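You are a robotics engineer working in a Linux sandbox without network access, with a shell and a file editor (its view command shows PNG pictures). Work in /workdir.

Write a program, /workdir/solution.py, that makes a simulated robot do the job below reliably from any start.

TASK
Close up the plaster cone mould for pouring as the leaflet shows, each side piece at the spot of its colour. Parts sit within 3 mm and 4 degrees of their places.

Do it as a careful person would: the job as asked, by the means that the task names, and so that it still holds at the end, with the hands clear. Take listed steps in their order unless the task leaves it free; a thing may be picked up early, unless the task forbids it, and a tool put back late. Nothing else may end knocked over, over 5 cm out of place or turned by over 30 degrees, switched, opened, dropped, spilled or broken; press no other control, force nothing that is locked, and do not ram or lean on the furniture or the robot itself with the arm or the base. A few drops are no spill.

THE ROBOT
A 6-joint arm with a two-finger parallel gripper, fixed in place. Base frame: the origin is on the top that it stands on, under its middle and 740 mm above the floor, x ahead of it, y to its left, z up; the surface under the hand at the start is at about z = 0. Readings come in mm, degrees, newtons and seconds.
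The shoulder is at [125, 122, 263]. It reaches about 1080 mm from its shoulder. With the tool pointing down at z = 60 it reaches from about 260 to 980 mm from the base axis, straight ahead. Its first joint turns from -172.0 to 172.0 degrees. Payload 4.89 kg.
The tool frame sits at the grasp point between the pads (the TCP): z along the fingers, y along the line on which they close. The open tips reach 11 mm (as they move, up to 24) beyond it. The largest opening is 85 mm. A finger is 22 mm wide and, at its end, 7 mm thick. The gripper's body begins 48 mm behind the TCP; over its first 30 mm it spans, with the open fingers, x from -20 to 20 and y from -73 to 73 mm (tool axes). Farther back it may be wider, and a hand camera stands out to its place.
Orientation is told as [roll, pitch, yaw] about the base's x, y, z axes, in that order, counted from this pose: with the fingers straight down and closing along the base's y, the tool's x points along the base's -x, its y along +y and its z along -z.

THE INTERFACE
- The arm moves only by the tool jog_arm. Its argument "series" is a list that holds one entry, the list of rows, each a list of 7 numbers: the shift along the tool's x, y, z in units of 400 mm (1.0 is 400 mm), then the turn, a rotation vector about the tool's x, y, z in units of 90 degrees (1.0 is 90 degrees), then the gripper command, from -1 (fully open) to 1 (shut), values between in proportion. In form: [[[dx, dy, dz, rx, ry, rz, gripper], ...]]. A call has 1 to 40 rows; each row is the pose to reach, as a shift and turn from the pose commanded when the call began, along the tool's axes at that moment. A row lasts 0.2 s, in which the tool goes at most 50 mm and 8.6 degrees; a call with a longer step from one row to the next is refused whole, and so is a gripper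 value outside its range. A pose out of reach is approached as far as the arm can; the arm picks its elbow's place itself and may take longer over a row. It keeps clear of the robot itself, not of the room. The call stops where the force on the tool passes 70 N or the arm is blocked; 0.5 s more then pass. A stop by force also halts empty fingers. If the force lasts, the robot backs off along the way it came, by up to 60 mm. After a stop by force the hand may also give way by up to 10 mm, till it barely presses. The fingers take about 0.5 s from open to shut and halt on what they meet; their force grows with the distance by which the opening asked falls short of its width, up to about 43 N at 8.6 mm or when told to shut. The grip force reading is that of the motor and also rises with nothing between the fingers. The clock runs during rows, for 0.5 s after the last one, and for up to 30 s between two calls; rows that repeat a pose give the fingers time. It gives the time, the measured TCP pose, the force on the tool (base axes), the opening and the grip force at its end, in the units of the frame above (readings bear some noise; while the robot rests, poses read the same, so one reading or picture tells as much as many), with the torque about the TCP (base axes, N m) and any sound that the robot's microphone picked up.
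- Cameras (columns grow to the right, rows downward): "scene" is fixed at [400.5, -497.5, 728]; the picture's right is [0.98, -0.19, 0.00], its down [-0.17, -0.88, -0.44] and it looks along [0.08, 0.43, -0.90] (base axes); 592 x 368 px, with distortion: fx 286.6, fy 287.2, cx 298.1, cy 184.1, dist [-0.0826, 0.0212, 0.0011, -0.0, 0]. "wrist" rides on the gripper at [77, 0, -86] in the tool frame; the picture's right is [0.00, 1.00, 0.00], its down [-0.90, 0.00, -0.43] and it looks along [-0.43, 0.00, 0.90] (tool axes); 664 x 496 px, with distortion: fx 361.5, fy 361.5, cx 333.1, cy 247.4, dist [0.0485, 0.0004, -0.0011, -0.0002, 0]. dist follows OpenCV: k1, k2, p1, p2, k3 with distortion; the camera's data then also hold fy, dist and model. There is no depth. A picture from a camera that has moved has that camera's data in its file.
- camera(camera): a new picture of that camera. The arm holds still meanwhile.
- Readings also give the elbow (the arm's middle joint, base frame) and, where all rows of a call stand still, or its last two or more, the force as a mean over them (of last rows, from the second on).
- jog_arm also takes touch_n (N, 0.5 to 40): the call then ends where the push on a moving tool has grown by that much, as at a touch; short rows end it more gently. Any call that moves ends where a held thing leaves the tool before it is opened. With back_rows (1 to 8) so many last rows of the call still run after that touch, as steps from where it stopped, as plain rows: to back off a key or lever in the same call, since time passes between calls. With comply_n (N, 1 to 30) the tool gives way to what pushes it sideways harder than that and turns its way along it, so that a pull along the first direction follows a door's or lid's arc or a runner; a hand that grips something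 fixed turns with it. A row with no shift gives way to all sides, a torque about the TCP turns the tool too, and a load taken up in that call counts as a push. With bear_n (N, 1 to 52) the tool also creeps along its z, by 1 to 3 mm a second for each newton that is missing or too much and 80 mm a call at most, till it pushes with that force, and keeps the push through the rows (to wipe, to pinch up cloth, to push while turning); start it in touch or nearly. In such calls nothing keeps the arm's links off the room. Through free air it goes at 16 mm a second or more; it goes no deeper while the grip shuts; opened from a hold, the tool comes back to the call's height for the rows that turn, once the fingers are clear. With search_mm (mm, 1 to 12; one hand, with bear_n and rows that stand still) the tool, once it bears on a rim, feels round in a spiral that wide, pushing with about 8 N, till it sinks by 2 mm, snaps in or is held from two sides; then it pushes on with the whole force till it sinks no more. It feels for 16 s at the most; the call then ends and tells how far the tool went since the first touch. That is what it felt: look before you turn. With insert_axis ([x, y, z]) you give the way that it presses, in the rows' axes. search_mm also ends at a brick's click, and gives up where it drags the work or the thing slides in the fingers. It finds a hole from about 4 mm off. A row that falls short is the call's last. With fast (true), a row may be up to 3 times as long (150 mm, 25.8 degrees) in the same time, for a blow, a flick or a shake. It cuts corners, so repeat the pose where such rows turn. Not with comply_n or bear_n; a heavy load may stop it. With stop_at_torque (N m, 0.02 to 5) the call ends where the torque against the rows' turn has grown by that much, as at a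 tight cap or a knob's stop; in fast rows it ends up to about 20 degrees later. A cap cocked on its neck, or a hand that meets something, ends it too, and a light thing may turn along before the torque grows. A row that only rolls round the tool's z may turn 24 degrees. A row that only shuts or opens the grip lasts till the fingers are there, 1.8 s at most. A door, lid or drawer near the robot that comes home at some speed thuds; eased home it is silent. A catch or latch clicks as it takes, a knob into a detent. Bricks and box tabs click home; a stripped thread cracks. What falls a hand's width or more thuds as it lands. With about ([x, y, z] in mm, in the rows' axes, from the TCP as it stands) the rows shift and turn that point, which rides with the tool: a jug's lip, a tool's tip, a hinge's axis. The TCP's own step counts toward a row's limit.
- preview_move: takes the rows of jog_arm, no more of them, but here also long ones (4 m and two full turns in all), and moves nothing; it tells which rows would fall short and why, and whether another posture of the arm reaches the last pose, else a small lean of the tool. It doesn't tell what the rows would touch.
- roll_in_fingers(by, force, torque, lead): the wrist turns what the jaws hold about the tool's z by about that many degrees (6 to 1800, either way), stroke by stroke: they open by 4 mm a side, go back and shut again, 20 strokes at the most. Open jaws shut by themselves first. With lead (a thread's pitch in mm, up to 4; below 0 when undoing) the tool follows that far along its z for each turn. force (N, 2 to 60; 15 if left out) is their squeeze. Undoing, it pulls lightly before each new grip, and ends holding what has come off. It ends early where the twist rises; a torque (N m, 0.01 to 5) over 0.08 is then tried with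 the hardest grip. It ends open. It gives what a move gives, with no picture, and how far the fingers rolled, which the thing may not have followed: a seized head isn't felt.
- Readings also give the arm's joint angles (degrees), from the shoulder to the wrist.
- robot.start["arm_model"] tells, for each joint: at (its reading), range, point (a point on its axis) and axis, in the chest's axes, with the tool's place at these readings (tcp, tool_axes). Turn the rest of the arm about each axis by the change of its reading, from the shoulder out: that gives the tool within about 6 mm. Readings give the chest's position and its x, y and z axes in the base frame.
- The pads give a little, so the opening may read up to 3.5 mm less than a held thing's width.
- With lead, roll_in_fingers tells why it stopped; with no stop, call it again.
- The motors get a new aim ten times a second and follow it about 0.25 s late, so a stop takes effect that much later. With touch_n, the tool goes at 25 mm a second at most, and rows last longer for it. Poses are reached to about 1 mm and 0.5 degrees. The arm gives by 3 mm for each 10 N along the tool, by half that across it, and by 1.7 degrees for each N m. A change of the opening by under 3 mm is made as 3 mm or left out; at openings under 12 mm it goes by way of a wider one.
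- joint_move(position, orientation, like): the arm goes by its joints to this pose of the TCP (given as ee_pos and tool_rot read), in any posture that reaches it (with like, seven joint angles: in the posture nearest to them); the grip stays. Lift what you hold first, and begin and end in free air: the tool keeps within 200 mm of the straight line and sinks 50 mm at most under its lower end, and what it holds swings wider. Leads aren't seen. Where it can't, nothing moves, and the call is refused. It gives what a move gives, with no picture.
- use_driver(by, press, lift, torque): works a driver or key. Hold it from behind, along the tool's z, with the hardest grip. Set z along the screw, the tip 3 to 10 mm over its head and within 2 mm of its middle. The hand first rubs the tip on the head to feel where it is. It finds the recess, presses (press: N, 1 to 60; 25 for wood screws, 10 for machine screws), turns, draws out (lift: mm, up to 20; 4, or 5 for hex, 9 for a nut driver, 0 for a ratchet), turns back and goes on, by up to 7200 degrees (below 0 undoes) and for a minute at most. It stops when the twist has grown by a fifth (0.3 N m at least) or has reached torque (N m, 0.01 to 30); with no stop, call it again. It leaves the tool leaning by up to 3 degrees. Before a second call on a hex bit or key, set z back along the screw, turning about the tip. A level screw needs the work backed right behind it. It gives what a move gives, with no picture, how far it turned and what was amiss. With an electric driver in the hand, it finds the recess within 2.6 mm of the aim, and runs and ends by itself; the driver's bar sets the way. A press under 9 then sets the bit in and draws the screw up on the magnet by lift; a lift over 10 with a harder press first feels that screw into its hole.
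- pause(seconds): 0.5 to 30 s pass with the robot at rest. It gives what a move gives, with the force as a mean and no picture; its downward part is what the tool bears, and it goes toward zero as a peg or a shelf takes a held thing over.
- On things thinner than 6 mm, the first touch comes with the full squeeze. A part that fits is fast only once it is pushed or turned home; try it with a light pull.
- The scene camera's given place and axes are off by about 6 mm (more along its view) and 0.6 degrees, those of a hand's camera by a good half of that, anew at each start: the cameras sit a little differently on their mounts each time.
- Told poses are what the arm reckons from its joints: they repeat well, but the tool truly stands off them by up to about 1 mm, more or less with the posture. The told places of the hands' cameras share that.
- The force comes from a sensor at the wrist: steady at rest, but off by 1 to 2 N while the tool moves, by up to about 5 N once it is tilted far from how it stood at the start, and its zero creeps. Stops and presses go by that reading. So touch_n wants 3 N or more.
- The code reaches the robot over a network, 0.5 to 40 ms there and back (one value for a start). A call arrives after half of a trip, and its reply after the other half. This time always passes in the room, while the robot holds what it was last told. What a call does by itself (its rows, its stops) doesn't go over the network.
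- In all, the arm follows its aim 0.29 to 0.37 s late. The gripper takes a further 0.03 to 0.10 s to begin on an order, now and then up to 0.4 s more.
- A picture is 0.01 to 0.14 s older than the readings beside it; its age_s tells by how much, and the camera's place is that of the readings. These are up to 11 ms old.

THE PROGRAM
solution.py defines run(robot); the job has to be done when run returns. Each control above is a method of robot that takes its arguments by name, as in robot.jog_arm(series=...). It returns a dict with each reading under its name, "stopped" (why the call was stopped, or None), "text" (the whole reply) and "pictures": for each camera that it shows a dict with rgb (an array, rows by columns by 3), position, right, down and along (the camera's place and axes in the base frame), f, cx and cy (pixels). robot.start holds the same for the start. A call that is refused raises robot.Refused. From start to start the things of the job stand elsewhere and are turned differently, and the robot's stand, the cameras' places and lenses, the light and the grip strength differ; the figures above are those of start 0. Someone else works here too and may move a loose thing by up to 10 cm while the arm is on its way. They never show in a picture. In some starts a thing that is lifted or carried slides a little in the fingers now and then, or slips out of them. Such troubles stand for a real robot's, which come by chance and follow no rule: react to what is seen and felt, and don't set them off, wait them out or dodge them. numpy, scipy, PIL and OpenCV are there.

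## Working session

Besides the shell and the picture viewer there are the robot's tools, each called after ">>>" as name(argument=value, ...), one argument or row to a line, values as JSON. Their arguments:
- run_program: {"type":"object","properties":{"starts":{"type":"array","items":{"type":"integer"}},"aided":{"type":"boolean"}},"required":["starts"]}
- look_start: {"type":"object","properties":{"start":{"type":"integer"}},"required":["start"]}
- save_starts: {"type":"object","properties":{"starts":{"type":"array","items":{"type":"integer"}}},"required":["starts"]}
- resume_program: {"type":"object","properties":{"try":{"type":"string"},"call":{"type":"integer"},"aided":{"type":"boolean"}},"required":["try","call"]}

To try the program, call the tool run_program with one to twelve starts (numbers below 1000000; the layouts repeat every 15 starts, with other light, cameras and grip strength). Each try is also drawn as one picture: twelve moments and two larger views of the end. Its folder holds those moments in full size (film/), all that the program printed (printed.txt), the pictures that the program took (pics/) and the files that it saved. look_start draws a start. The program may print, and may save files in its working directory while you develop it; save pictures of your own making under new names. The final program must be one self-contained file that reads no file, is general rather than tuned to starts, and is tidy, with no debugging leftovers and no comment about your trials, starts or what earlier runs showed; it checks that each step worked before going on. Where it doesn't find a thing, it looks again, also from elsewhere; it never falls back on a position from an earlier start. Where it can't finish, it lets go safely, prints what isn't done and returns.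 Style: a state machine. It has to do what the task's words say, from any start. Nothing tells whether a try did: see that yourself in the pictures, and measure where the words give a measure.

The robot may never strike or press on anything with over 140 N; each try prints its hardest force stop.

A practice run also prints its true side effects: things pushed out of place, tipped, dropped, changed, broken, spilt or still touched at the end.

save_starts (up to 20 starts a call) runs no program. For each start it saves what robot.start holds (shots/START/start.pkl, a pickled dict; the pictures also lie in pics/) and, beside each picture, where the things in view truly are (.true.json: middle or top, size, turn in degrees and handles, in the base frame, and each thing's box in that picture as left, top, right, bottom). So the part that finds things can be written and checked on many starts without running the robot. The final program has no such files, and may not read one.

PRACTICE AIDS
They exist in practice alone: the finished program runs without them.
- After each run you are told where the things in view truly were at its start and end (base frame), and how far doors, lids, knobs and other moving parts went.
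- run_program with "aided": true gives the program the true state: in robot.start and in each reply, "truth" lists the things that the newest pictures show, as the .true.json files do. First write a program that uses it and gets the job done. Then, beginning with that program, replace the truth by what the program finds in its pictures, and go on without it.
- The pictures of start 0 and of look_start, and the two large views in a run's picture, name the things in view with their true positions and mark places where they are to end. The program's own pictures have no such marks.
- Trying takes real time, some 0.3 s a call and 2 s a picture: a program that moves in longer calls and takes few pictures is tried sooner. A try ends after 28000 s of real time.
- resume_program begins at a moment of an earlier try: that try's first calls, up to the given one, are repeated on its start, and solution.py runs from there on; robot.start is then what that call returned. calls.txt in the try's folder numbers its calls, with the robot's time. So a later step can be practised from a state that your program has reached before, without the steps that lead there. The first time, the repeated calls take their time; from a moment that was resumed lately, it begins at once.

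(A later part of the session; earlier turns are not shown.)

```bash
cd /workdir && ls src dev && wc -l src/*.py && cat src/00_head.py src/10_geometry.py src/20_mesh.py
```

```text
dev:
base.py
cal0.py
cal0b.py
cal0c.py
cal0d.py
cal1.py
cal1b.py
crop.py
ex1.py
ex2.py
ex3.py
ex4.py
ex5.py
ex6.py
img
job1.py
job2.py
job3.py
job4.py
job5.py
lib.py
m0.npy
m13.npy
mont.py
mz.npy
ov.py
poses.pkl
r1.py
r2.py
sf.py
shapefit.py
shapefit2.py
shapefit3.py
shapefit4.py
shapefitb.py
shapefitc.py
shapefitd.py
slips.py
sv.py
sv2.py
t10.py
t11.py
t12.py
t13.py
t14.py
t15.py
t16.py
t17.py
t6.py
t7.py
t8.py
t9.py
tones.npy

src:
00_head.py
10_geometry.py
20_mesh.py
30_things.py
40_hand.py
45_catalogue.py
50_view.py
55_fit.py
60_world.py
70_arm.py
75_pilot.py
   19 src/00_head.py
   87 src/10_geometry.py
  128 src/20_mesh.py
   90 src/30_things.py
  106 src/40_hand.py
   76 src/45_catalogue.py
  156 src/50_view.py
  108 src/55_fit.py
  174 src/60_world.py
  130 src/70_arm.py
  231 src/75_pilot.py
 1305 total
"""Closes up the plaster cone mould as its leaflet shows.

Every thing is found in the wrist camera's pictures by matching its shape. The parts go onto the
foot one by one: tip insert, red, blue, yellow and green side pieces, hoop, cover, funnel.
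Lengths are in mm, angles in degrees; a pose is a 4 x 4 matrix in the base frame.
"""
import collections
import enum
import functools
import heapq
import itertools
import math

import cv2
import numpy as np
from scipy import ndimage
from scipy.spatial import ConvexHull, cKDTree
from scipy.spatial.transform import Rotation


# ---------------------------------------------------------------- geometry

X, Y, Z = np.eye(3)


def length(v):
    return np.linalg.norm(v, axis=-1)


def unit(v):
    v = np.asarray(v, float)
    return v / np.maximum(length(v)[..., None], 1e-12)


def turn(rotvec):
    """Rotation matrix of a rotation vector."""
    return cv2.Rodrigues(np.radians(np.asarray(rotvec, float)))[0]


def rotvec_of(matrix):
    return Rotation.from_matrix(matrix[:3, :3]).as_rotvec(degrees=True)


def frame(at=(0, 0, 0), axes=None):
    pose = np.eye(4)
    pose[:3, 3] = at
    if axes is not None:
        pose[:3, :3] = axes
    return pose


def inverse(pose):
    return frame(-pose[:3, :3].T @ pose[:3, 3], pose[:3, :3].T)


def carry(pose, points):
    return np.asarray(points, float) @ pose[:3, :3].T + pose[:3, 3]


def shifted(pose, by):
    return frame(pose[:3, 3] + by, pose[:3, :3])


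def backed(pose, by):
    """The pose drawn back along its own z."""
    return shifted(pose, -by * pose[:3, 2])


def heading(degrees):
    return np.array([math.cos(math.radians(degrees)), math.sin(math.radians(degrees)), 0.0])


def bearing(v):
    return math.degrees(math.atan2(v[1], v[0]))


def angle_between(a, b):
    return math.degrees(math.acos(max(-1.0, min(1.0, unit(a) @ unit(b)))))


def tilt_of(pose):
    return angle_between(pose[:3, 2], Z)


def wrapped(degrees):
    return (degrees + 180) % 360 - 180


def rotation_onto(a, b):
    """The least rotation that takes direction a to direction b."""
    axis = np.cross(a, b)
    if length(axis) < 1e-9:
        axis = np.cross(a, X if abs(unit(a)[0]) < 0.9 else Y)
    return turn(unit(axis) * angle_between(a, b))


def disc_grid(radius, step):
    """Level offsets on a square grid within a circle."""
    line = np.arange(-(radius // step), radius // step + 1) * step
    points = np.stack(np.meshgrid(line, line, [0.0]), axis=-1).reshape(-1, 3)
    return points[length(points) <= radius]


def thinned(items, most):
    return items[::len(items) // most + 1]

# ---------------------------------------------------------------- meshes

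class Mesh:
    """Triangles of a solid, with sample points on its edges and faces."""

    def __init__(self):
        self.vertices = np.zeros((0, 3))
        self.faces = []
        self.face_tones = []

    def add(self, points, faces, tone):
        first = len(self.vertices)
        self.vertices = np.vstack([self.vertices, np.reshape(points, (-1, 3))])
        self.faces += [[first + i for i in face] for face in faces]
        self.face_tones += [tone] * len(faces)
        return self

    def sweep(self, grid, tone, full_turn=True):
        """grid[i][j]: point j of a closed profile (up outside, down inside) at station i."""
        n, m = np.shape(grid)[:2]
        faces = [[i * m + j, (i + 1) % n * m + j, (i + 1) % n * m + (j + 1) % m, i * m + (j + 1) % m]
                 for i in range(n if full_turn else n - 1) for j in range(m)]
        if not full_turn:
            for j in range(m // 2 - 1):
                quad = [j, j + 1, m - 2 - j, m - 1 - j]
                faces += [quad, [(n - 1) * m + k for k in quad[::-1]]]
        return self.add(grid, faces, tone)

    def lathe(self, profile, tone, sides=40):
        swell = 2 / (1 + math.cos(math.pi / sides))
        return self.sweep([[heading(360 * i / sides) * r * swell + Z * z for r, z in profile]
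                           for i in range(sides)], tone)

    def box(self, low, high, tone):
        corners = list(itertools.product(*zip(low, high)))
        faces = [[0, 1, 3, 2], [4, 6, 7, 5], [0, 4, 5, 1], [2, 3, 7, 6], [0, 2, 6, 4], [1, 5, 7, 3]]
        return self.add(corners, faces, tone)

    def spot(self, middle, normal, radius, tone):
        axes = rotation_onto(Z, normal)
        rim = [middle + axes @ (heading(15 * i) * radius * 1.004 + 0.1 * Z) for i in range(24)]
        return self.add(rim, [list(range(24))], tone)

    def finish(self, spacing):
        v = self.vertices
        normals = unit([np.cross(v[f], v[np.roll(f, -1)]).sum(axis=0) for f in self.faces])
        fans = np.array([(f[0], f[k], f[k + 1], i)
                         for i, f in enumerate(self.faces) for k in range(1, len(f) - 1)])
        self.triangles = v[fans[:, :3]]
        self.normals = normals[fans[:, 3]]
        self.tones = np.array(self.face_tones)[fans[:, 3]]
        self.hull = ConvexHull(v)
        self.corners = v[self.hull.vertices]
        self.middle = (v.min(axis=0) + v.max(axis=0)) / 2
        self.radius = length(v - self.middle).max()
        self.sample_edges(normals, spacing)
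        self.sample_faces(spacing)
        return self

    def sample_edges(self, normals, spacing):
        v, neighbours, samples = self.vertices, {}, []
        for i, face in enumerate(self.faces):
            for a, b in zip(face, np.roll(face, -1)):
                neighbours.setdefault((min(a, b), max(a, b)), []).append(i)
        for (a, b), sides in neighbours.items():
            span = length(v[b] - v[a])
            bend = angle_between(normals[sides[0]], normals[sides[-1]]) if len(sides) > 1 else 180
            if bend > 0.5 and span > 0.5:
                n = max(1, round(span / spacing))
                hollow = (v[self.faces[sides[-1]]].mean(axis=0) - v[a]) @ normals[sides[0]] > 0.01
                samples += [(a, b, sides[0], sides[-1], (k + 0.5) / n, span / n, bend, hollow) for k in range(n)]
        a, b, left, right, part, self.lengths, bend, hollow = np.array(samples).T
        a, b, left, right = (k.astype(int) for k in (a, b, left, right))
        self.points = v[a] + (v[b] - v[a]) * part[:, None]
        self.tangents = unit(v[b] - v[a])
        self.sides = normals[left], normals[right]
        self.crease = bend > 25
        self.faint = (bend < 60) | (hollow > 0)

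    def sample_faces(self, spacing):
        """Scatters points over the faces: many for distances, a few of each tone for matching."""
        dice = np.random.default_rng(0)
        a, b, c = self.triangles.transpose(1, 0, 2)
        areas = length(np.cross(b - a, c - a)) / 2
        owners = dice.choice(len(areas), round(2 * areas.sum() / spacing ** 2), p=areas / areas.sum())
        scattered = np.einsum("ij,ijk->ik", dice.dirichlet((1, 1, 1), len(owners)), self.triangles[owners])
        self.surface = np.vstack([scattered, self.points])
        self.tree = cKDTree(self.surface)
        few = np.concatenate([np.flatnonzero(self.tones[owners] == tone)[:100] for tone in set(self.tones)])
        self.patches, self.patch_owners = scattered[few], owners[few]

    def cast(self, eye, points):
        """For the rays from eye through points: the triangle met first (or -1) and how far
        along the way to the point that is."""
        front = np.flatnonzero(((eye - self.triangles[:, 0]) * self.normals).sum(axis=1) > 1e-3)
        a, b, c = (self.triangles[front] - eye).transpose(1, 0, 2)
        volume = (a * np.cross(b, c)).sum(axis=1)[:, None]
        volume[np.abs(volume) < 1e-6] = -1e-6
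        rays = points - eye
        u, v, w = (rays @ (np.cross(p, q) / volume).T for p, q in ((b, c), (c, a), (a, b)))
        nearness = np.where((u >= 0) & (v >= 0) & (w >= 0), u + v + w, 0)
        if not nearness.size:
            return np.full(len(points), -1), np.full(len(points), np.inf)
        best = nearness.argmax(axis=1)
        nearest = nearness[np.arange(len(points)), best]
        return np.where(nearest > 0, front[best], -1), 1 / np.maximum(nearest, 1e-9)

    def hides(self, eye, points):
        return self.cast(eye, points)[1] < 1 - 0.7 / length(points - eye)

    def visible_edges(self, eye, most=2000):
        """Indices of the samples on creases and on the silhouette, as seen from eye, and their
        weights: their lengths, less on faint creases."""
        towards = unit(eye - self.points)
        left, right = ((towards * side).sum(axis=1) for side in self.sides)
        silhouette = left * right < 0
        shown = thinned(np.flatnonzero(self.crease & (np.maximum(left, right) > 0.08) | silhouette), most)
        shown = shown[~self.hides(eye, self.points[shown])]
        return shown, (self.lengths * np.where(self.faint & ~silhouette, 0.25, 1))[shown]

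    def visible_patches(self, eye):
        """Points on the faces that are seen from eye, and their tones."""
        facing = (unit(eye - self.patches) * self.normals[self.patch_owners]).sum(axis=1) > 0.3
        points, owners = self.patches[facing], self.patch_owners[facing]
        met, part = self.cast(eye, points)
        shown = (part > 0.998) & (self.tones[met] == self.tones[owners])
        return points[shown], self.tones[owners[shown]]
```

```bash
cd /workdir && cat src/30_things.py src/40_hand.py src/45_catalogue.py
```

```text
# ---------------------------------------------------------------- the shapes of the things

WHITE, RED, BLUE, YELLOW, GREEN, SALMON, DARK, GREY, BROWN = range(9)
SPOT_ORDER = (RED, BLUE, YELLOW, GREEN)             # anticlockwise round the foot
SECTORS = (-14, 96, 192, 264, 346)                  # where the side pieces part, degrees


def octagon(half, z):
    short = half * (1.2 * math.sqrt(2) - 1)
    return [turn(Z * 90 * q) @ corner for q in range(4) for corner in ([half, short, z], [short, half, z])]


def cone_radius(z):
    """Radius of the cavity at height z of a side piece."""
    return 6.5 + (z - 16.5) * 0.3516


def foot_mesh():
    mesh = Mesh().box((-84.7, -84.7, 0), (84.7, 84.7, 14), DARK)
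    rim = [(68, 14), (68, 36), (53, 36), (50.8, 33), (50.8, 28)]
    mesh.sweep([[[half * x, half * y, z] for half, z in rim]
                for x, y in ((1, -1), (1, 1), (-1, 1), (-1, -1))], WHITE)
    mesh.sweep([[ray * r + Z * z for r, z in ((60 / abs(ray).max(), 27), (60 / abs(ray).max(), 28),
                                              (15.52, 28), (15.52, 20), (0.1, 20), (0.1, 15))]
                for ray in map(heading, range(0, 360, 9))], WHITE)
    for q, tone in enumerate(SPOT_ORDER):
        mesh.spot(heading(45 + 90 * q) * 85 + Z * 36, Z, 6.75, tone)
    return mesh


def piece_mesh(q):
    first, last = (math.radians(a - 90 * q) for a in SECTORS[q:q + 2])
    gap, steps = 0.35, np.arange(13) / 4
    outer, inner = [], []
    for z, half, radius in ((0, 48, 15.9), (3, 50, 15.9), (16.49, 50, 15.9), (16.5, 50, 0), (50, 50, 0),
                            (50.01, 47, 0), (79.5, 47, 0), (95, 44.35, 0)):
        radius = radius or cone_radius(z)
        corners = np.array([[half, half * math.tan(first) + gap, z], *octagon(half, z)[:2],
                            [half / math.tan(last) + gap, half, z]])
        outer.append(np.stack([np.interp(steps, range(4), c) for c in corners.T], axis=1))
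        angles = np.degrees(np.linspace(first + gap / radius, last - gap / radius, 13))
        inner.append([heading(a) * radius + Z * z for a in angles])
    grid = np.array(outer + inner[::-1]).transpose(1, 0, 2) @ turn(Z * 90 * q).T
    outward = heading(45 + 90 * q)
    return (Mesh().sweep(grid, WHITE, full_turn=False)
            .spot(outward * 43.65 + Z * 95, Z, 7.45, SPOT_ORDER[q])
            .spot(outward * 60 + Z * 28, outward, 9, SPOT_ORDER[q]))


def hoop_mesh():
    wall = [octagon(50.9, 0), octagon(50.9, 18), octagon(47.7, 18), octagon(47.7, 0)]
    return (Mesh().sweep(np.array(wall).transpose(1, 0, 2), GREY)
            .box((50.9, -8, 1.5), (77.7, 8, 18), DARK).box((-77.7, -8, 1.5), (-50.9, 8, 18), DARK))


def insert_mesh():
    return Mesh().lathe([(13, 0), (15, 3), (15, 23.1), (14.1, 24), (6.33, 24), (1, 8), (1, 0)], SALMON)


def cover_mesh():
    return Mesh().lathe([(30, 0), (31, 6), (44, 6), (44, 17), (43, 18), (22, 18), (22, 35), (21, 36),
                         (10, 36), (8.5, 34), (8.5, 0)], WHITE)


def funnel_mesh():
    return Mesh().lathe([(6.2, 0), (7.9, 6), (7.9, 22), (11.3, 24), (28, 52), (29, 62), (25.9, 62),
                         (25.6, 51.5), (4.4, 23), (4.4, 0)], BLUE)


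def block_mesh():
    return Mesh().box((-35, -35, 0), (35, 35, 32), BROWN)


def cast_mesh():
    return Mesh().lathe([(33.5, 0), (0.5, 97), (0.1, 97), (0.1, 0)], WHITE)


def leaflet_mesh():
    board = [(-96.5, 4), (-94.8, 3), (55.7, 264), (54, 265)]
    prop = [(-94, 3), (85, 3), (-2, 160), (-4, 160)]
    mesh = Mesh().box((-210, -96, 0), (210, 96.5, 3), GREY)
    for profile, ends, tone in ((board, (-210, 210), WHITE), (prop, (-127, -125), GREY), (prop, (125, 127), GREY)):
        mesh.sweep([[[x, y, z] for y, z in profile[::-1]] for x in ends], tone, full_turn=False)
    return mesh


def stand_mesh():
    """The robot's own plate and pedestal."""
    return Mesh().box((-115, -216, 70), (152, 135, 100), DARK).lathe([(165, 0), (150, 70), (1, 70), (1, 0)], DARK)


# ---------------------------------------------------------------- the hand and its grips

FULL_OPENING = 85.1
Grip = collections.namedtuple("Grip", "tool width squeeze cost seats")


def tip_reach(opening):
    """How far the fingertips stand beyond the TCP."""
    return math.sqrt(57.5 ** 2 - (opening / 2 - 5.7) ** 2) - 33.2


@functools.lru_cache(maxsize=None)
def finger_mesh(opening):
    """The fingers as they hide things from the camera, with a little to spare."""
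    mesh, half, tip = Mesh(), opening / 2, tip_reach(opening)
    for side in (1, -1):
        for wide, low, high, back, front in ((12.5, half - 1, half + 9, tip - 40, tip + 1.5),
                                             (11, half + 7, half + 19, tip - 50, tip - 6),
                                             (21, half - 3, half + 24, -70, tip - 36),
                                             (21, min(half - 3, 8), 80, -70, tip - 48)):
            low, high = sorted((side * low, side * high))
            mesh.box((-wide, low, back), (wide, high, front), DARK)
    return mesh.finish(50)


@functools.lru_cache(maxsize=None)
def hand_balls(opening):
    """Balls (x, y, z, radius) in the tool frame that cover fingers, gripper and camera."""
    half, tip = opening / 2, tip_reach(opening)
    balls = [(0, 0, -100, 42), (0, 0, -140, 45), (0, 0, -190, 48), (0, 0, -242, 62),
             (85, 0, -108, 38), (45, 0, -115, 30), (0, 0, -70, 25)]
    for side in (1, -1):
        balls += [(x, side * (half + 4), tip - back, 4) for x in (-7, 0, 7) for back in (4, 12, 22, 32)]
        balls += [(0, side * (half + 11), tip - back, 8) for back in (16, 28)]
        balls += [(x, side * (half + 11), tip - 48, 12) for x in (-8, 8)]
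        balls += [(0, side * (half / 2 + 32), -58, 21), (0, side * 28, -68, 22)]
    return np.array(balls, float)


def pinches(middle, closing, width, depths, swings, leans=(0,), squeeze=0, cost=0, seats=True):
    """Grips, in a thing's frame, that pinch it at middle along closing with the fingertips a depth
    beyond. The hand comes from above, swung about the closing line and leaning along it."""
    across = np.cross(closing, -Z)
    grips = []
    for depth, swing, lean, flip in itertools.product(depths, swings, leans, (0, 180)):
        axes = turn(closing * swing) @ turn(across * lean) @ np.array([across, closing, -Z]).T @ turn(Z * flip)
        tool = frame(middle + axes[:, 2] * (depth - tip_reach(width)), axes)
        grips.append(Grip(tool, width, squeeze, cost + 2 * (depths[0] - depth), seats))
    return grips


def round_pinches(z, *shape, **manner):
    return [grip for a in range(0, 180, 15) for grip in pinches(Z * z, heading(a), *shape, **manner)]


def piece_grips(q):
    """Across the wall from the cavity to the outside; or, to stand it up, across a parting face."""
    inner, outer = math.sqrt(cone_radius(62) ** 2 - 10 ** 2), 56.4
    outward = heading(45 + 90 * q)
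    grips = pinches(outward * (inner + outer) / 2 + Z * 62, outward, outer - inner, (0,),
                    (0, 6, -6, 12, -12), (0, 5, 10))
    for cut, face in ((SECTORS[q + 1], 90 * q), (SECTORS[q], 90 * q + 90)):
        on_cut = heading(cut) * 26
        width = 50 - on_cut @ heading(face)
        closing = heading(face + ((cut - face) % 180 - 90) / 2)
        for z, cost in ((38, 0), (54, 10)):
            grips += pinches(on_cut + heading(face) * width / 2 + Z * z, closing, width, (12,),
                             range(-180, 180, 10), cost=cost, seats=False)
    return grips


def hoop_grips():
    """By a lug; or, to move it first, by its wall."""
    grips = []
    for a in (0, 180):
        grips += pinches(heading(a) * 66 + Z * 12, heading(a + 90), 16, (8, 5), (8, 18, 28, 0, -12, -24, -36))
    for a in range(0, 360, 90):
        for along in ((-22, 22) if a % 180 == 0 else (0,)):
            grips += pinches(heading(a) * 49.3 + heading(a + 90) * along + Z * 11, heading(a), 3.2, (7, 3),
                             range(-36, 37, 12), cost=30, seats=False)
    return grips


def insert_grips():
    return (round_pinches(19, 30, (8, 4, 0), (0, 10, -10, 20, -20, 35, -35, 50, -50))
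            + round_pinches(10, 30, (5,), range(-180, 180, 20), seats=False))


def cover_grips():
    return (round_pinches(29, 44, (8, 5, 2), (0, 10, -10, 20, -20, 28, -28, 35, -35))
            + round_pinches(-3, 61, (8, 4), range(120, 241, 10), seats=False))


def funnel_grips():
    return (round_pinches(57, 57.5, (11,), (0, 10, -10, 20, -20, 30, -30, 40, -40, 55, -55), squeeze=53)
            + round_pinches(13, 15.8, (5,), range(-180, 180, 15), squeeze=11, seats=False))


def leaflet_grips():
    down = unit([0, -150.5, -261])
    normal = np.cross(X, down)
    return [Grip(frame([x, 55, 264.5] + down * (30 - tip_reach(2)),
                       np.array([np.cross(side * normal, down), side * normal, down]).T), 2, 0, abs(x) / 10, True)
            for x in (0, -60, 60) for side in (1, -1)]


# ---------------------------------------------------------------- the things

class Thing:
    """A rigid thing. period is the least turn about z that leaves it alike, 0 if it is round;
    cues tells the tones by which it is spotted, with the least area of each in mm2."""

    def __init__(self, name, mesh, period, cues, grips=(), spacing=2.5):
        self.name, self.mesh, self.period = name, mesh.finish(spacing), period
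        self.cues, self.grips = cues, grips
        self.pose = None                            # where it is an obstacle
        self.place = None                           # where it was seen last
        self.sure = False

    @property
    def middle(self):
        return carry(self.pose, self.mesh.middle)

    def put(self, pose):
        self.pose, self.sure = pose, True
        self.place = self.middle

    def lose(self):
        self.pose, self.sure = None, False

    def undersides(self, effort):
        """The directions, in its own frame, that may point down: upright at effort 0, on any face
        that bears it at 1, and any at 2."""
        if effort == 0:
            return [-Z]
        if effort == 1:
            planes, centre = self.mesh.hull.equations, self.mesh.surface.mean(axis=0)
            feet = centre - planes[:, :3] * (planes @ [*centre, 1])[:, None]
            downs = planes[(feet @ planes[:, :3].T + planes[:, 3]).max(axis=1) < 0.3, :3]
        else:
            downs = [heading(137.5 * k) * math.sqrt(1 - z * z) + Z * z for k, z in enumerate(np.linspace(-1, 1, 70))]
        if not self.period:
            downs = [Y * math.hypot(x, y) + Z * z for x, y, z in downs]
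        kept = [-Z]
        for down in downs:
            if min(angle_between(down, other) for other in kept) > 8:
                kept.append(down)
        return kept

    def attitudes(self, effort):
        """The orientations in which to look for it."""
        for down in self.undersides(effort):
            axes = rotation_onto(down, -Z)
            girth = length(((self.mesh.corners - self.mesh.middle) @ axes.T)[:, :2]).max()
            period = self.period if abs(down[2]) > 0.999 else self.period or 360
            steps = math.ceil(math.radians(period) * girth / (8, 8, 14)[effort])
            for yaw in np.linspace(0, period, max(steps, 1), endpoint=False):
                yield turn(Z * yaw) @ axes


class Part(Thing):
    """A part of the mould. seat is the height of its place in the foot's frame; it comes in by
    the stages, offsets from that place."""

    def __init__(self, name, mesh, period, cues, grips, seat, stages):
        super().__init__(name, mesh, period, cues, grips)
        self.seat, self.stages = frame(Z * seat), stages
        self.seated = False


def mould_parts():
    """The parts in the leaflet's order."""
    pieces = [Part(f"{colour} piece", piece_mesh(q), 360, {SPOT_ORDER[q]: 40, WHITE: 500}, piece_grips(q), 28,
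                   [heading(45 + 90 * q) * out + Z * up for out, up in ((28, 18), (5, 12), (0.6, 12))])
              for q, colour in enumerate(("red", "blue", "yellow", "green"))]
    return [Part("tip insert", insert_mesh(), 0, {SALMON: 200}, insert_grips(), 20, [Z * 28, Z * 12]),
            *pieces,
            Part("hoop", hoop_mesh(), 180, {GREY: 250}, hoop_grips(), 78, [Z * 58, Z * 49]),
            Part("cover", cover_mesh(), 0, {WHITE: 1200}, cover_grips(), 117, [Z * 22, Z * 10]),
            Part("funnel", funnel_mesh(), 0, {BLUE: 600}, funnel_grips(), 130, [Z * 38, Z * 27])]
```

```bash
cd /workdir && cat src/50_view.py src/55_fit.py
```

```text
# ---------------------------------------------------------------- pictures

ANY = (-9, 9)
TONE_RANGES = {                                     # hue, saturation and lightness, against white
    WHITE: ((-180, 180), (0, 0.1), (-0.5, 9)), GREY: ((-180, 180), (0, 0.075), (-1.7, 9)),
    DARK: ((-180, 180), (0, 0.15), (-9, -0.85)), RED: ((-10, 17), (0.62, 9), ANY),
    BLUE: ((-170, -130), (0.35, 9), ANY), YELLOW: ((40, 60), (0.3, 9), ANY), GREEN: ((90, 160), (0.3, 9), ANY),
    SALMON: ((8, 25), (0.38, 1.3), ANY), BROWN: ((15, 32), (0.33, 0.8), (-9, -0.55))}
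NEUTRAL_TONES = (WHITE, GREY, DARK)
EDGE_WAYS = 8


class Camera:
    """The wrist camera: its lens, its white, and where it sits on the tool."""

    def __init__(self, picture, tool):
        self.focal = np.array([picture["f"], picture.get("fy", picture["f"])])
        self.centre = np.array([picture["cx"], picture["cy"]])
        self.size = np.array(picture["rgb"].shape[1::-1])
        matrix = np.array([[self.focal[0], 0, self.centre[0]], [0, self.focal[1], self.centre[1]], [0, 0, 1]])
        self.maps = cv2.initUndistortRectifyMap(matrix, np.array(picture.get("dist", np.zeros(5)), float), None,
                                                matrix, tuple(map(int, self.size)), cv2.CV_32FC1)
        self.whole = np.all([(m >= 1) & (m <= n - 2) for m, n in zip(self.maps, self.size)], axis=0)
        self.told_mount = inverse(tool) @ frame(picture["position"], self.axes_of(picture))
        self.mount = self.told_mount.copy()
        self.white = np.zeros(3)

    @staticmethod
    def axes_of(picture):
        return Rotation.from_matrix(np.array([picture["right"], picture["down"], picture["along"]]).T).as_matrix()

    def learn_white(self, rgb):
        lightness = rgb.min(axis=2)
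        white = np.median(rgb[lightness >= np.percentile(lightness, 98.5)], axis=0)
        if white.min() > self.white.min():
            self.white = white


class View:
    """One picture, freed of distortion, with the pose of the tool that took it."""

    def __init__(self, camera, picture, position, opening):
        self.camera = camera
        self.tool = frame(position, Camera.axes_of(picture) @ camera.told_mount[:3, :3].T)
        self.fingers = finger_mesh(round(min(max(opening, 0), 85)))
        self.rgb = cv2.remap(picture["rgb"], *camera.maps, cv2.INTER_CUBIC, borderMode=cv2.BORDER_REPLICATE)
        self.smooth = cv2.GaussianBlur(self.rgb.astype(np.float32), (0, 0), 0.7)
        camera.learn_white(self.smooth)

    @property
    def pose(self):
        return self.tool @ self.camera.mount

    @property
    def eye(self):
        return self.pose[:3, 3]

    def project(self, points):
        local = carry(inverse(self.pose), points)
        return local[..., :2] / np.maximum(local[..., 2:], 1) * self.camera.focal + self.camera.centre

    def on_level(self, pixels, z):
        """The points at height z that these pixels show."""
        flat = (np.asarray(pixels, float) - self.camera.centre) / self.camera.focal
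        rays = np.concatenate([flat, np.ones_like(flat[..., :1])], axis=-1) @ self.pose[:3, :3].T
        return self.eye + rays * (z - self.eye[2]) / np.minimum(rays[..., 2:], -1e-3)

    def pixel_size(self, point):
        return max(carry(inverse(self.pose), point)[2], 1) / self.camera.focal[0]

    def index(self, points):
        """Rows and columns of the pixels that show points, held within the picture."""
        pixels = np.clip(self.project(points) + 0.5, 0, self.camera.size - 1).astype(int)
        return pixels[..., 1], pixels[..., 0]

    def shows(self, points, others=()):
        """Which points are in the picture and hidden neither by the fingers nor by other things."""
        pixels = self.project(points)
        shown = ((pixels > 4) & (pixels < self.camera.size - 5)).all(axis=1) & self.camera.whole[self.index(points)]
        for mesh, pose in [(self.fingers, self.tool)] + [(t.mesh, t.pose) for t in others]:
            eye, local = carry(inverse(pose), self.eye), carry(inverse(pose), points)
            behind = shown & (length(np.cross(unit(local - eye), mesh.middle - eye)) < mesh.radius)
            if behind.any():
                shown[behind] = ~mesh.hides(eye, local[behind])
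        return shown

    def silhouette(self, mesh, pose):
        mask = np.zeros(self.rgb.shape[:2], np.uint8)
        triangles = carry(pose, mesh.triangles)
        triangles = triangles[((triangles - self.eye) @ self.pose[:3, 2] > 10).all(axis=1)]
        for corners in self.project(triangles).round().astype(np.int32):
            cv2.fillConvexPoly(mask, corners, 1)
        return mask > 0

    def unhidden(self):
        """The pixels that show the room rather than the fingers or nothing."""
        mask = self.camera.whole & ~self.silhouette(self.fingers, self.tool)
        return ndimage.binary_erosion(mask, iterations=2)

    def tones(self):
        """For each tone, the pixels that have it."""
        red, green, blue = np.log((cv2.GaussianBlur(self.smooth, (0, 0), 0.8) + 4) / (self.camera.white + 4)).T
        chroma = (red - (green + blue) / 2 + 0.866j * (green - blue)).T
        measures = np.angle(chroma, deg=True), np.abs(chroma), (red + green + blue).T / 3
        return np.array([np.all([(low <= m) & (m <= high) for m, (low, high) in zip(measures, TONE_RANGES[tone])],
                                axis=0) & self.unhidden for tone in sorted(TONE_RANGES)])

    def signs(self):
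        """Maps of how near each pixel is to an edge of each way, and then to each tone."""
        lightness = np.sqrt(64 / (self.smooth.mean(axis=2, keepdims=True) + 8))
        slopes = sum(cv2.Sobel(self.smooth, cv2.CV_32F, *order) * factor
                     for order, factor in (((1, 0), 1), ((0, 1), 1j))) * lightness / 8
        doubled = (slopes ** 2).sum(axis=2)
        strength = np.abs(doubled) / (np.abs(doubled) + 4 ** 2)
        maps = [strength * np.maximum(np.cos(np.angle(doubled) - 2 * math.pi * k / EDGE_WAYS), 0) ** 3
                for k in range(EDGE_WAYS)]
        maps = [cv2.dilate(m.astype(np.float32), np.ones((3, 3))) for m in maps] + list(self.tones)
        return np.array([np.where(self.unhidden, cv2.GaussianBlur(m.astype(np.float32), (0, 0), 1.3), 0.25)
                         for m in maps], np.float32)

    def edges_across(self, pixels, normals, reach):
        """For each pixel, the offsets and strengths of the four clearest edges that cross its
        normal within reach."""
        steps = np.arange(-reach - 1, reach + 1.01, 0.5)
        along = normals[:, ::-1] * (-1, 1)
        profile = 0
        for aside in (-2, -1, 0, 1, 2):
            at = (pixels + aside * along)[:, None] + steps[:, None] * normals[:, None]
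            profile = profile + cv2.remap(self.smooth, at.astype(np.float32), None, cv2.INTER_LINEAR,
                                          borderMode=cv2.BORDER_REPLICATE) / 5
        slope = length(profile[:, 2:] - profile[:, :-2]) * np.sqrt(64 / (profile.mean(axis=(1, 2))[:, None] + 8))
        before, here, after = slope[:, :-2], slope[:, 1:-1], slope[:, 2:]
        offsets = steps[2:-2] + 0.25 * (before - after) / np.minimum(before - 2 * here + after, -1e-6)
        strengths = np.where((here >= before) & (here > after), here, 0)
        best = np.argsort(-strengths, axis=1)[:, :4]
        return np.take_along_axis(offsets, best, 1), np.take_along_axis(strengths, best, 1)


class Outline:
    """The edges of a thing that one view should show, as pixels with their normals."""

    def __init__(self, view, mesh, pose, others=()):
        edges, weights = mesh.visible_edges(carry(inverse(pose), view.eye))
        shown = view.shows(carry(pose, mesh.points[edges]), others)
        self.share = shown.mean() if len(edges) else 0.0
        self.edges = edges[shown]
        self.points = carry(pose, mesh.points[self.edges])
        self.pixels = view.project(self.points)
        along = view.project(self.points + mesh.tangents[self.edges] @ pose[:3, :3].T) - self.pixels
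        self.normals = unit(along)[:, ::-1] * (-1, 1)
        self.weights = np.minimum(length(along), 3) * weights[shown]


# ---------------------------------------------------------------- fitting shapes to pictures

ON_TABLE = (30, 30, 0.6, 0.15, 0.15, 30)            # how free a pose is: mm along, degrees about x, y, z
LOOSE = (6, 6, 6, 8, 8, 8)
MOUNT_PLAY = (4, 4, 4, 0.5, 0.5, 0.5)
NEAR, FAR = (4, 3, 2, 2), (10, 8, 6, 4, 3, 2, 2)    # how far a fit reaches for edges, round by round, in pixels
Match = collections.namedtuple("Match", "score share pose")


def fit(mesh, pose, views, play, reaches, others=(), calibrate=False):
    """Moves a mesh from pose till its edges lie on those in the views, and returns the new pose.
    With calibrate, the camera's mount is fitted along with it."""
    camera = views[0].camera
    stiffness = np.diag(1 / np.array(play + (MOUNT_PLAY if calibrate else (1e-4,) * 6)) ** 2)
    off_mount = inverse(camera.told_mount) @ camera.mount
    moved = np.r_[np.zeros(6), off_mount[:3, 3], rotvec_of(off_mount)] * calibrate
    for reach in reaches:
        pivot = carry(pose, mesh.middle)
        rows, offsets, weights = [], [], []
        for view in views:
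            outline = Outline(view, mesh, pose, others)
            if len(outline.edges) < 5:
                continue
            offset, strength = view.edges_across(outline.pixels, outline.normals, reach)
            local = carry(inverse(view.pose), outline.points)
            across = outline.normals * camera.focal / local[:, 2:]
            pull = np.c_[across, -(across * local[:, :2]).sum(axis=1) / local[:, 2]]
            pull_base = pull @ view.pose[:3, :3].T
            rows.append(np.c_[pull_base, np.radians(np.cross(outline.points - pivot, pull_base)),
                              -pull, -np.radians(np.cross(local, pull))])
            offsets.append(offset)
            weights.append(outline.weights[:, None] / 4 * strength ** 2 / (strength ** 2 + 8 ** 2))
        if not rows:
            break
        rows, offsets, weights = map(np.vstack, (rows, offsets, weights))
        step = np.zeros(12)
        for width in np.geomspace(0.6, 0.2, 8) * reach:
            errors = offsets - (rows @ step)[:, None]
            trust = weights / (1 + (errors / width) ** 2) ** 2
            chosen = trust.argmax(axis=1)[:, None]
            trust, target = (np.take_along_axis(a, chosen, 1)[:, 0] for a in (trust, offsets))
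            step = np.linalg.solve(rows.T @ (rows * trust[:, None]) + stiffness,
                                   rows.T @ (trust * target) - stiffness @ moved)
        moved += step
        pose = frame(pivot + step[:3], turn(step[3:6])) @ frame(-pivot) @ pose
        if calibrate:
            camera.mount = camera.mount @ frame(step[6:9], turn(step[9:]))
    return pose


def match(mesh, pose, view, others=()):
    """Scores a pose by the part of its expected edges that the view does show, less where a colour
    is amiss. share tells how much of the mesh is in sight."""
    outline = Outline(view, mesh, pose, others)
    if len(outline.edges) < 10:
        return Match(0.0, 0.0, pose)
    offset, strength = view.edges_across(outline.pixels, outline.normals, 2)
    found = (strength ** 2 / (strength ** 2 + 4 ** 2) * (np.abs(offset) < 1)).max(axis=1)
    points, tones = mesh.visible_patches(carry(inverse(pose), view.eye))
    shown = view.shows(carry(pose, points), others)
    points, tones = carry(pose, points[shown]), tones[shown]
    fits = view.tones[(tones, *view.index(points))]
    colours = [fits[tones == tone].mean() for tone in set(tones) - set(NEUTRAL_TONES) if (tones == tone).sum() > 12]
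    unseen = 0.85 if set(mesh.face_tones) - set(NEUTRAL_TONES) else 1.0
    colouring = min(1.0, 0.3 + 2 * np.mean(colours)) if colours else unseen
    return Match(np.average(found, weights=outline.weights) * colouring, outline.share, pose)


def stands_on_table(pose):
    return tilt_of(pose) < 2.5 and abs(pose[2, 3]) < 4


def levelled(mesh, pose):
    """The nearest pose upright on the table."""
    axes = rotation_onto(pose[:3, 2], Z) @ pose[:3, :3]
    return frame((carry(pose, mesh.middle) - axes @ mesh.middle) * (1, 1, 0), axes)


def refit(mesh, pose, views, reaches, others=()):
    """Fits a resting thing, held to the table if it stands there, and matches it to the last view."""
    if stands_on_table(pose):
        pose = fit(mesh, levelled(mesh, pose), views, ON_TABLE, reaches, others)
    else:
        pose = fit(mesh, pose, views, LOOSE, reaches, others)
    return match(mesh, pose, views[-1], others)


def best_shift(mesh, poses, view):
    """Of poses that differ by small shifts alone, the one whose edges and tones the view bears
    out best, with its score."""
    pose = poses[len(poses) // 2]
    eye = carry(inverse(pose), view.eye)
    edges, weights = mesh.visible_edges(eye, 130)
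    points = carry(pose, mesh.points[edges])
    along = view.project(points + mesh.tangents[edges] @ pose[:3, :3].T) - view.project(points)
    ways = np.round(np.arctan2(along[:, 0], -along[:, 1]) / math.pi * EDGE_WAYS).astype(int) % EDGE_WAYS
    weights = weights * length(along)
    samples = [(points, ways, 2 * weights / weights.sum())]
    patches, tones = mesh.visible_patches(eye)
    for tone in set(tones):
        points = carry(pose, thinned(patches[tones == tone], 10))
        samples.append((points, np.full(len(points), EDGE_WAYS + tone), np.full(len(points), 0.05)))
    points, signs, weights = map(np.concatenate, zip(*samples))
    shifts = poses[:, None, :3, 3] - pose[:3, 3]
    scores = view.signs[(signs, *view.index(points + shifts))] @ weights / weights.sum()
    return scores.max(), poses[scores.argmax()]
```

```bash
cd /workdir && cat src/60_world.py
```

```text
# ---------------------------------------------------------------- what is known of the table

FOUND, DOUBTFUL = 0.55, 0.42                        # scores above which a match holds, below which it fails


class Relief:
    """The heights of things over the table, on a grid."""
    CELL, HALF = 3.0, 1200

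    def __init__(self, things):
        heights = np.zeros((round(2 * self.HALF / self.CELL),) * 2, np.float32)
        for thing in things:
            points = carry(thing.pose, thing.mesh.surface)
            np.maximum.at(heights, self.index(points), points[:, 2])
        self.heights = cv2.morphologyEx(heights, cv2.MORPH_CLOSE, np.ones((3, 3)))
        self.narrowed = cv2.erode(self.heights, np.ones((3, 3)))

    def index(self, points):
        cells = np.clip(points[..., :2] + self.HALF, 0, 2 * self.HALF - self.CELL) / self.CELL
        return cells[..., 0].astype(int), cells[..., 1].astype(int)

    def widened(self):
        layers = [self.heights]
        for k in range(30):
            shape = cv2.MORPH_RECT if k % 2 else cv2.MORPH_CROSS
            layers.append(cv2.dilate(layers[-1], cv2.getStructuringElement(shape, (3, 3))))
        return np.array(layers)

    def highest(self, points, within):
        """The greatest height within a distance of each point."""
        layer = np.minimum(np.round(np.divide(within, self.CELL)), len(self.widened) - 1).astype(int)
        return self.widened[(layer, *self.index(points))]

    def rested(self, mesh, axes, middles):
        """The poses in which a mesh, so turned, comes to rest with its middle over these places."""
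        points = np.vstack([thinned(mesh.corners, 40), thinned(mesh.surface, 40)]) @ axes.T
        poses = np.repeat(frame(axes=axes)[None], len(middles), axis=0)
        poses[:, :2, 3] = (middles - axes @ mesh.middle)[:, :2]
        under = self.narrowed[self.index(points + poses[:, None, :3, 3])] - points[:, 2]
        poses[:, 2, 3] = np.maximum(under.max(axis=1), -(mesh.corners @ axes[2]).min())
        return poses


class World:
    """The things with their poses; finds them in views and tells distances to them."""

    def __init__(self):
        self.stand = Thing("robot's stand", stand_mesh(), 360, {}, spacing=5)
        self.stand.put(frame())
        self.leaflet = Thing("leaflet", leaflet_mesh(), 360, {}, leaflet_grips(), spacing=4)
        self.foot = Thing("foot", foot_mesh(), 360, {WHITE: 8000})
        self.parts = mould_parts()
        self.clutter = [Thing("block", block_mesh(), 90, {BROWN: 2000}),
                        *(Thing("plaster cone", cast_mesh(), 0, {WHITE: 800}) for _ in range(2))]
        self.things = [self.stand, self.leaflet, self.foot, *self.parts, *self.clutter]
        self.footings = [np.zeros(2)]

    @property
    def mould(self):
        return [self.foot] + [part for part in self.parts if part.seated]

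    def besides(self, *excepted):
        return [t for t in self.things if t.pose is not None and t not in excepted]

    def screens(self, thing=None):
        """The things that may hide this one."""
        return [t for t in self.besides(thing) if t.sure]

    def put(self, thing, pose):
        if thing is self.foot:
            for part in self.mould[1:]:
                part.put(pose @ inverse(thing.pose) @ part.pose)
        thing.put(pose)

    def clearance(self, balls, things):
        """The least gap between balls (x, y, z, radius) and things, up to 40."""
        gap = 40.0
        for thing in things:
            near = balls[length(balls[:, :3] - thing.middle) < thing.mesh.radius + balls[:, 3] + gap]
            if len(near):
                distances = thing.mesh.tree.query(carry(inverse(thing.pose), near[:, :3]),
                                                  distance_upper_bound=near[:, 3].max() + max(gap, 0))[0]
                gap = min(gap, (distances - near[:, 3]).min())
        return gap

    def outside(self):
        """A function that tells how far points lie outside the part of the table on which things
        have been seen to stand."""
        sides = ConvexHull(self.footings, qhull_options="QJ").equations
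        return lambda points: (points[..., :2] @ sides[:, :2].T + sides[:, 2]).max(axis=-1)

    def seeds(self, thing, view):
        """The pixels in the middle of those patches of a thing's tones that nothing else explains."""
        for tone, least in thing.cues.items():
            mask = view.tones[tone].copy()
            for other in self.screens(thing) if tone in NEUTRAL_TONES else [self.leaflet] * self.leaflet.sure:
                mask &= cv2.dilate(view.silhouette(other.mesh, other.pose).astype(np.uint8), np.ones((5, 5))) == 0
            mask = cv2.morphologyEx(mask.astype(np.uint8), cv2.MORPH_CLOSE, np.ones((3, 3)))
            _, _, stats, middles = cv2.connectedComponentsWithStats(mask)
            for area, pixel in zip(stats[1:, cv2.CC_STAT_AREA], middles[1:]):
                point = view.on_level(pixel, thing.mesh.middle[2])
                scale = view.pixel_size(point)
                if scale < 2.2 and least < area * scale ** 2 < 5 * thing.mesh.radius ** 2:
                    yield pixel

    def search(self, thing, view, effort, hints=()):
        """The best match for a thing anywhere in a view, also round the points given as hints."""
        others, mesh = self.screens(thing), thing.mesh
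        relief = Relief([t for t in others if t not in (self.stand, self.leaflet)])
        offsets = disc_grid(min(mesh.radius, 50), 3.5)
        trials = []
        for pixel in [*self.seeds(thing, view), *map(view.project, hints)]:
            for axes in thing.attitudes(effort):
                middle = view.on_level(pixel, mesh.middle[2])
                middle = view.on_level(pixel, carry(relief.rested(mesh, axes, middle[None])[0], mesh.middle)[2])
                trials.append(best_shift(mesh, relief.rested(mesh, axes, middle + offsets), view))
        trials.sort(key=lambda trial: -trial[0])
        matches = [refit(mesh, pose, [view], (6, 5, 4, 3, 2, 2), others) for _, pose in trials[:(5, 10, 25)[effort]]]
        return max((m for m in matches if m.share > 0.75), key=lambda m: m.score, default=Match(0, 0, None))

    def find(self, thing, view, effort=0, hints=()):
        """Searches a view and notes the thing's pose if it is there."""
        best = self.search(thing, view, effort, hints)
        if best.score > FOUND:
            self.put(thing, best.pose)
            if stands_on_table(best.pose):
                self.footings.append(thing.middle[:2])
        return best.score > FOUND

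    def find_leaflet(self, views):
        """Takes each straight side of a large white patch in turn for the board's top or bottom edge."""
        mesh, poses = self.leaflet.mesh, []
        for view in views:
            for outline in cv2.findContours(view.tones[WHITE].astype(np.uint8), cv2.RETR_EXTERNAL,
                                            cv2.CHAIN_APPROX_SIMPLE)[0]:
                if cv2.contourArea(outline) < 3000:
                    continue
                corners = cv2.approxPolyDP(cv2.convexHull(outline), 2, True)[:, 0]
                for side, (y, z) in itertools.product(zip(corners, np.roll(corners, -1, axis=0)),
                                                      ((55, 264.5), (-96.5, 4))):
                    a, b = view.on_level(side, z)
                    for (end, other), x in itertools.product(((a, b), (b, a)), (-210, 210)):
                        axes = turn(Z * bearing((end - other) * x))
                        if 100 < length(a - b) < 450:
                            poses.append(frame(end - axes @ [x, y, z], axes))

        def support(pose):
            return sum((m.score - 0.25) * m.share for m in (match(mesh, pose, view) for view in views))

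        def rough_support(pose):
            return sum(best_shift(mesh, pose[None], view)[0] for view in views)

        poses = [fit(mesh, pose, views, ON_TABLE, FAR) for pose in sorted(poses, key=rough_support)[-6:]]
        best = max(poses, key=support, default=None)
        if best is not None and support(best) > 0.2:
            self.leaflet.put(fit(mesh, best, views, ON_TABLE, FAR, calibrate=True))
        return self.leaflet.sure

    def review(self, view, *excepted):
        """Checks the things that a view shows well, and looks for those that aren't where they were."""
        for thing in self.besides(self.stand, self.leaflet, *self.mould[1:], *excepted):
            if not thing.sure or view.pixel_size(thing.middle) > 1.8:
                continue
            seen = match(thing.mesh, thing.pose, view, self.screens(thing))
            if seen.share > 0.7 and seen.score < FOUND:
                seen = refit(thing.mesh, thing.pose, [view], FAR, self.screens(thing))
                if seen.score > FOUND:
                    self.put(thing, seen.pose)
                elif seen.score < DOUBTFUL:
                    thing.sure = False
                    self.find(thing, view)
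```

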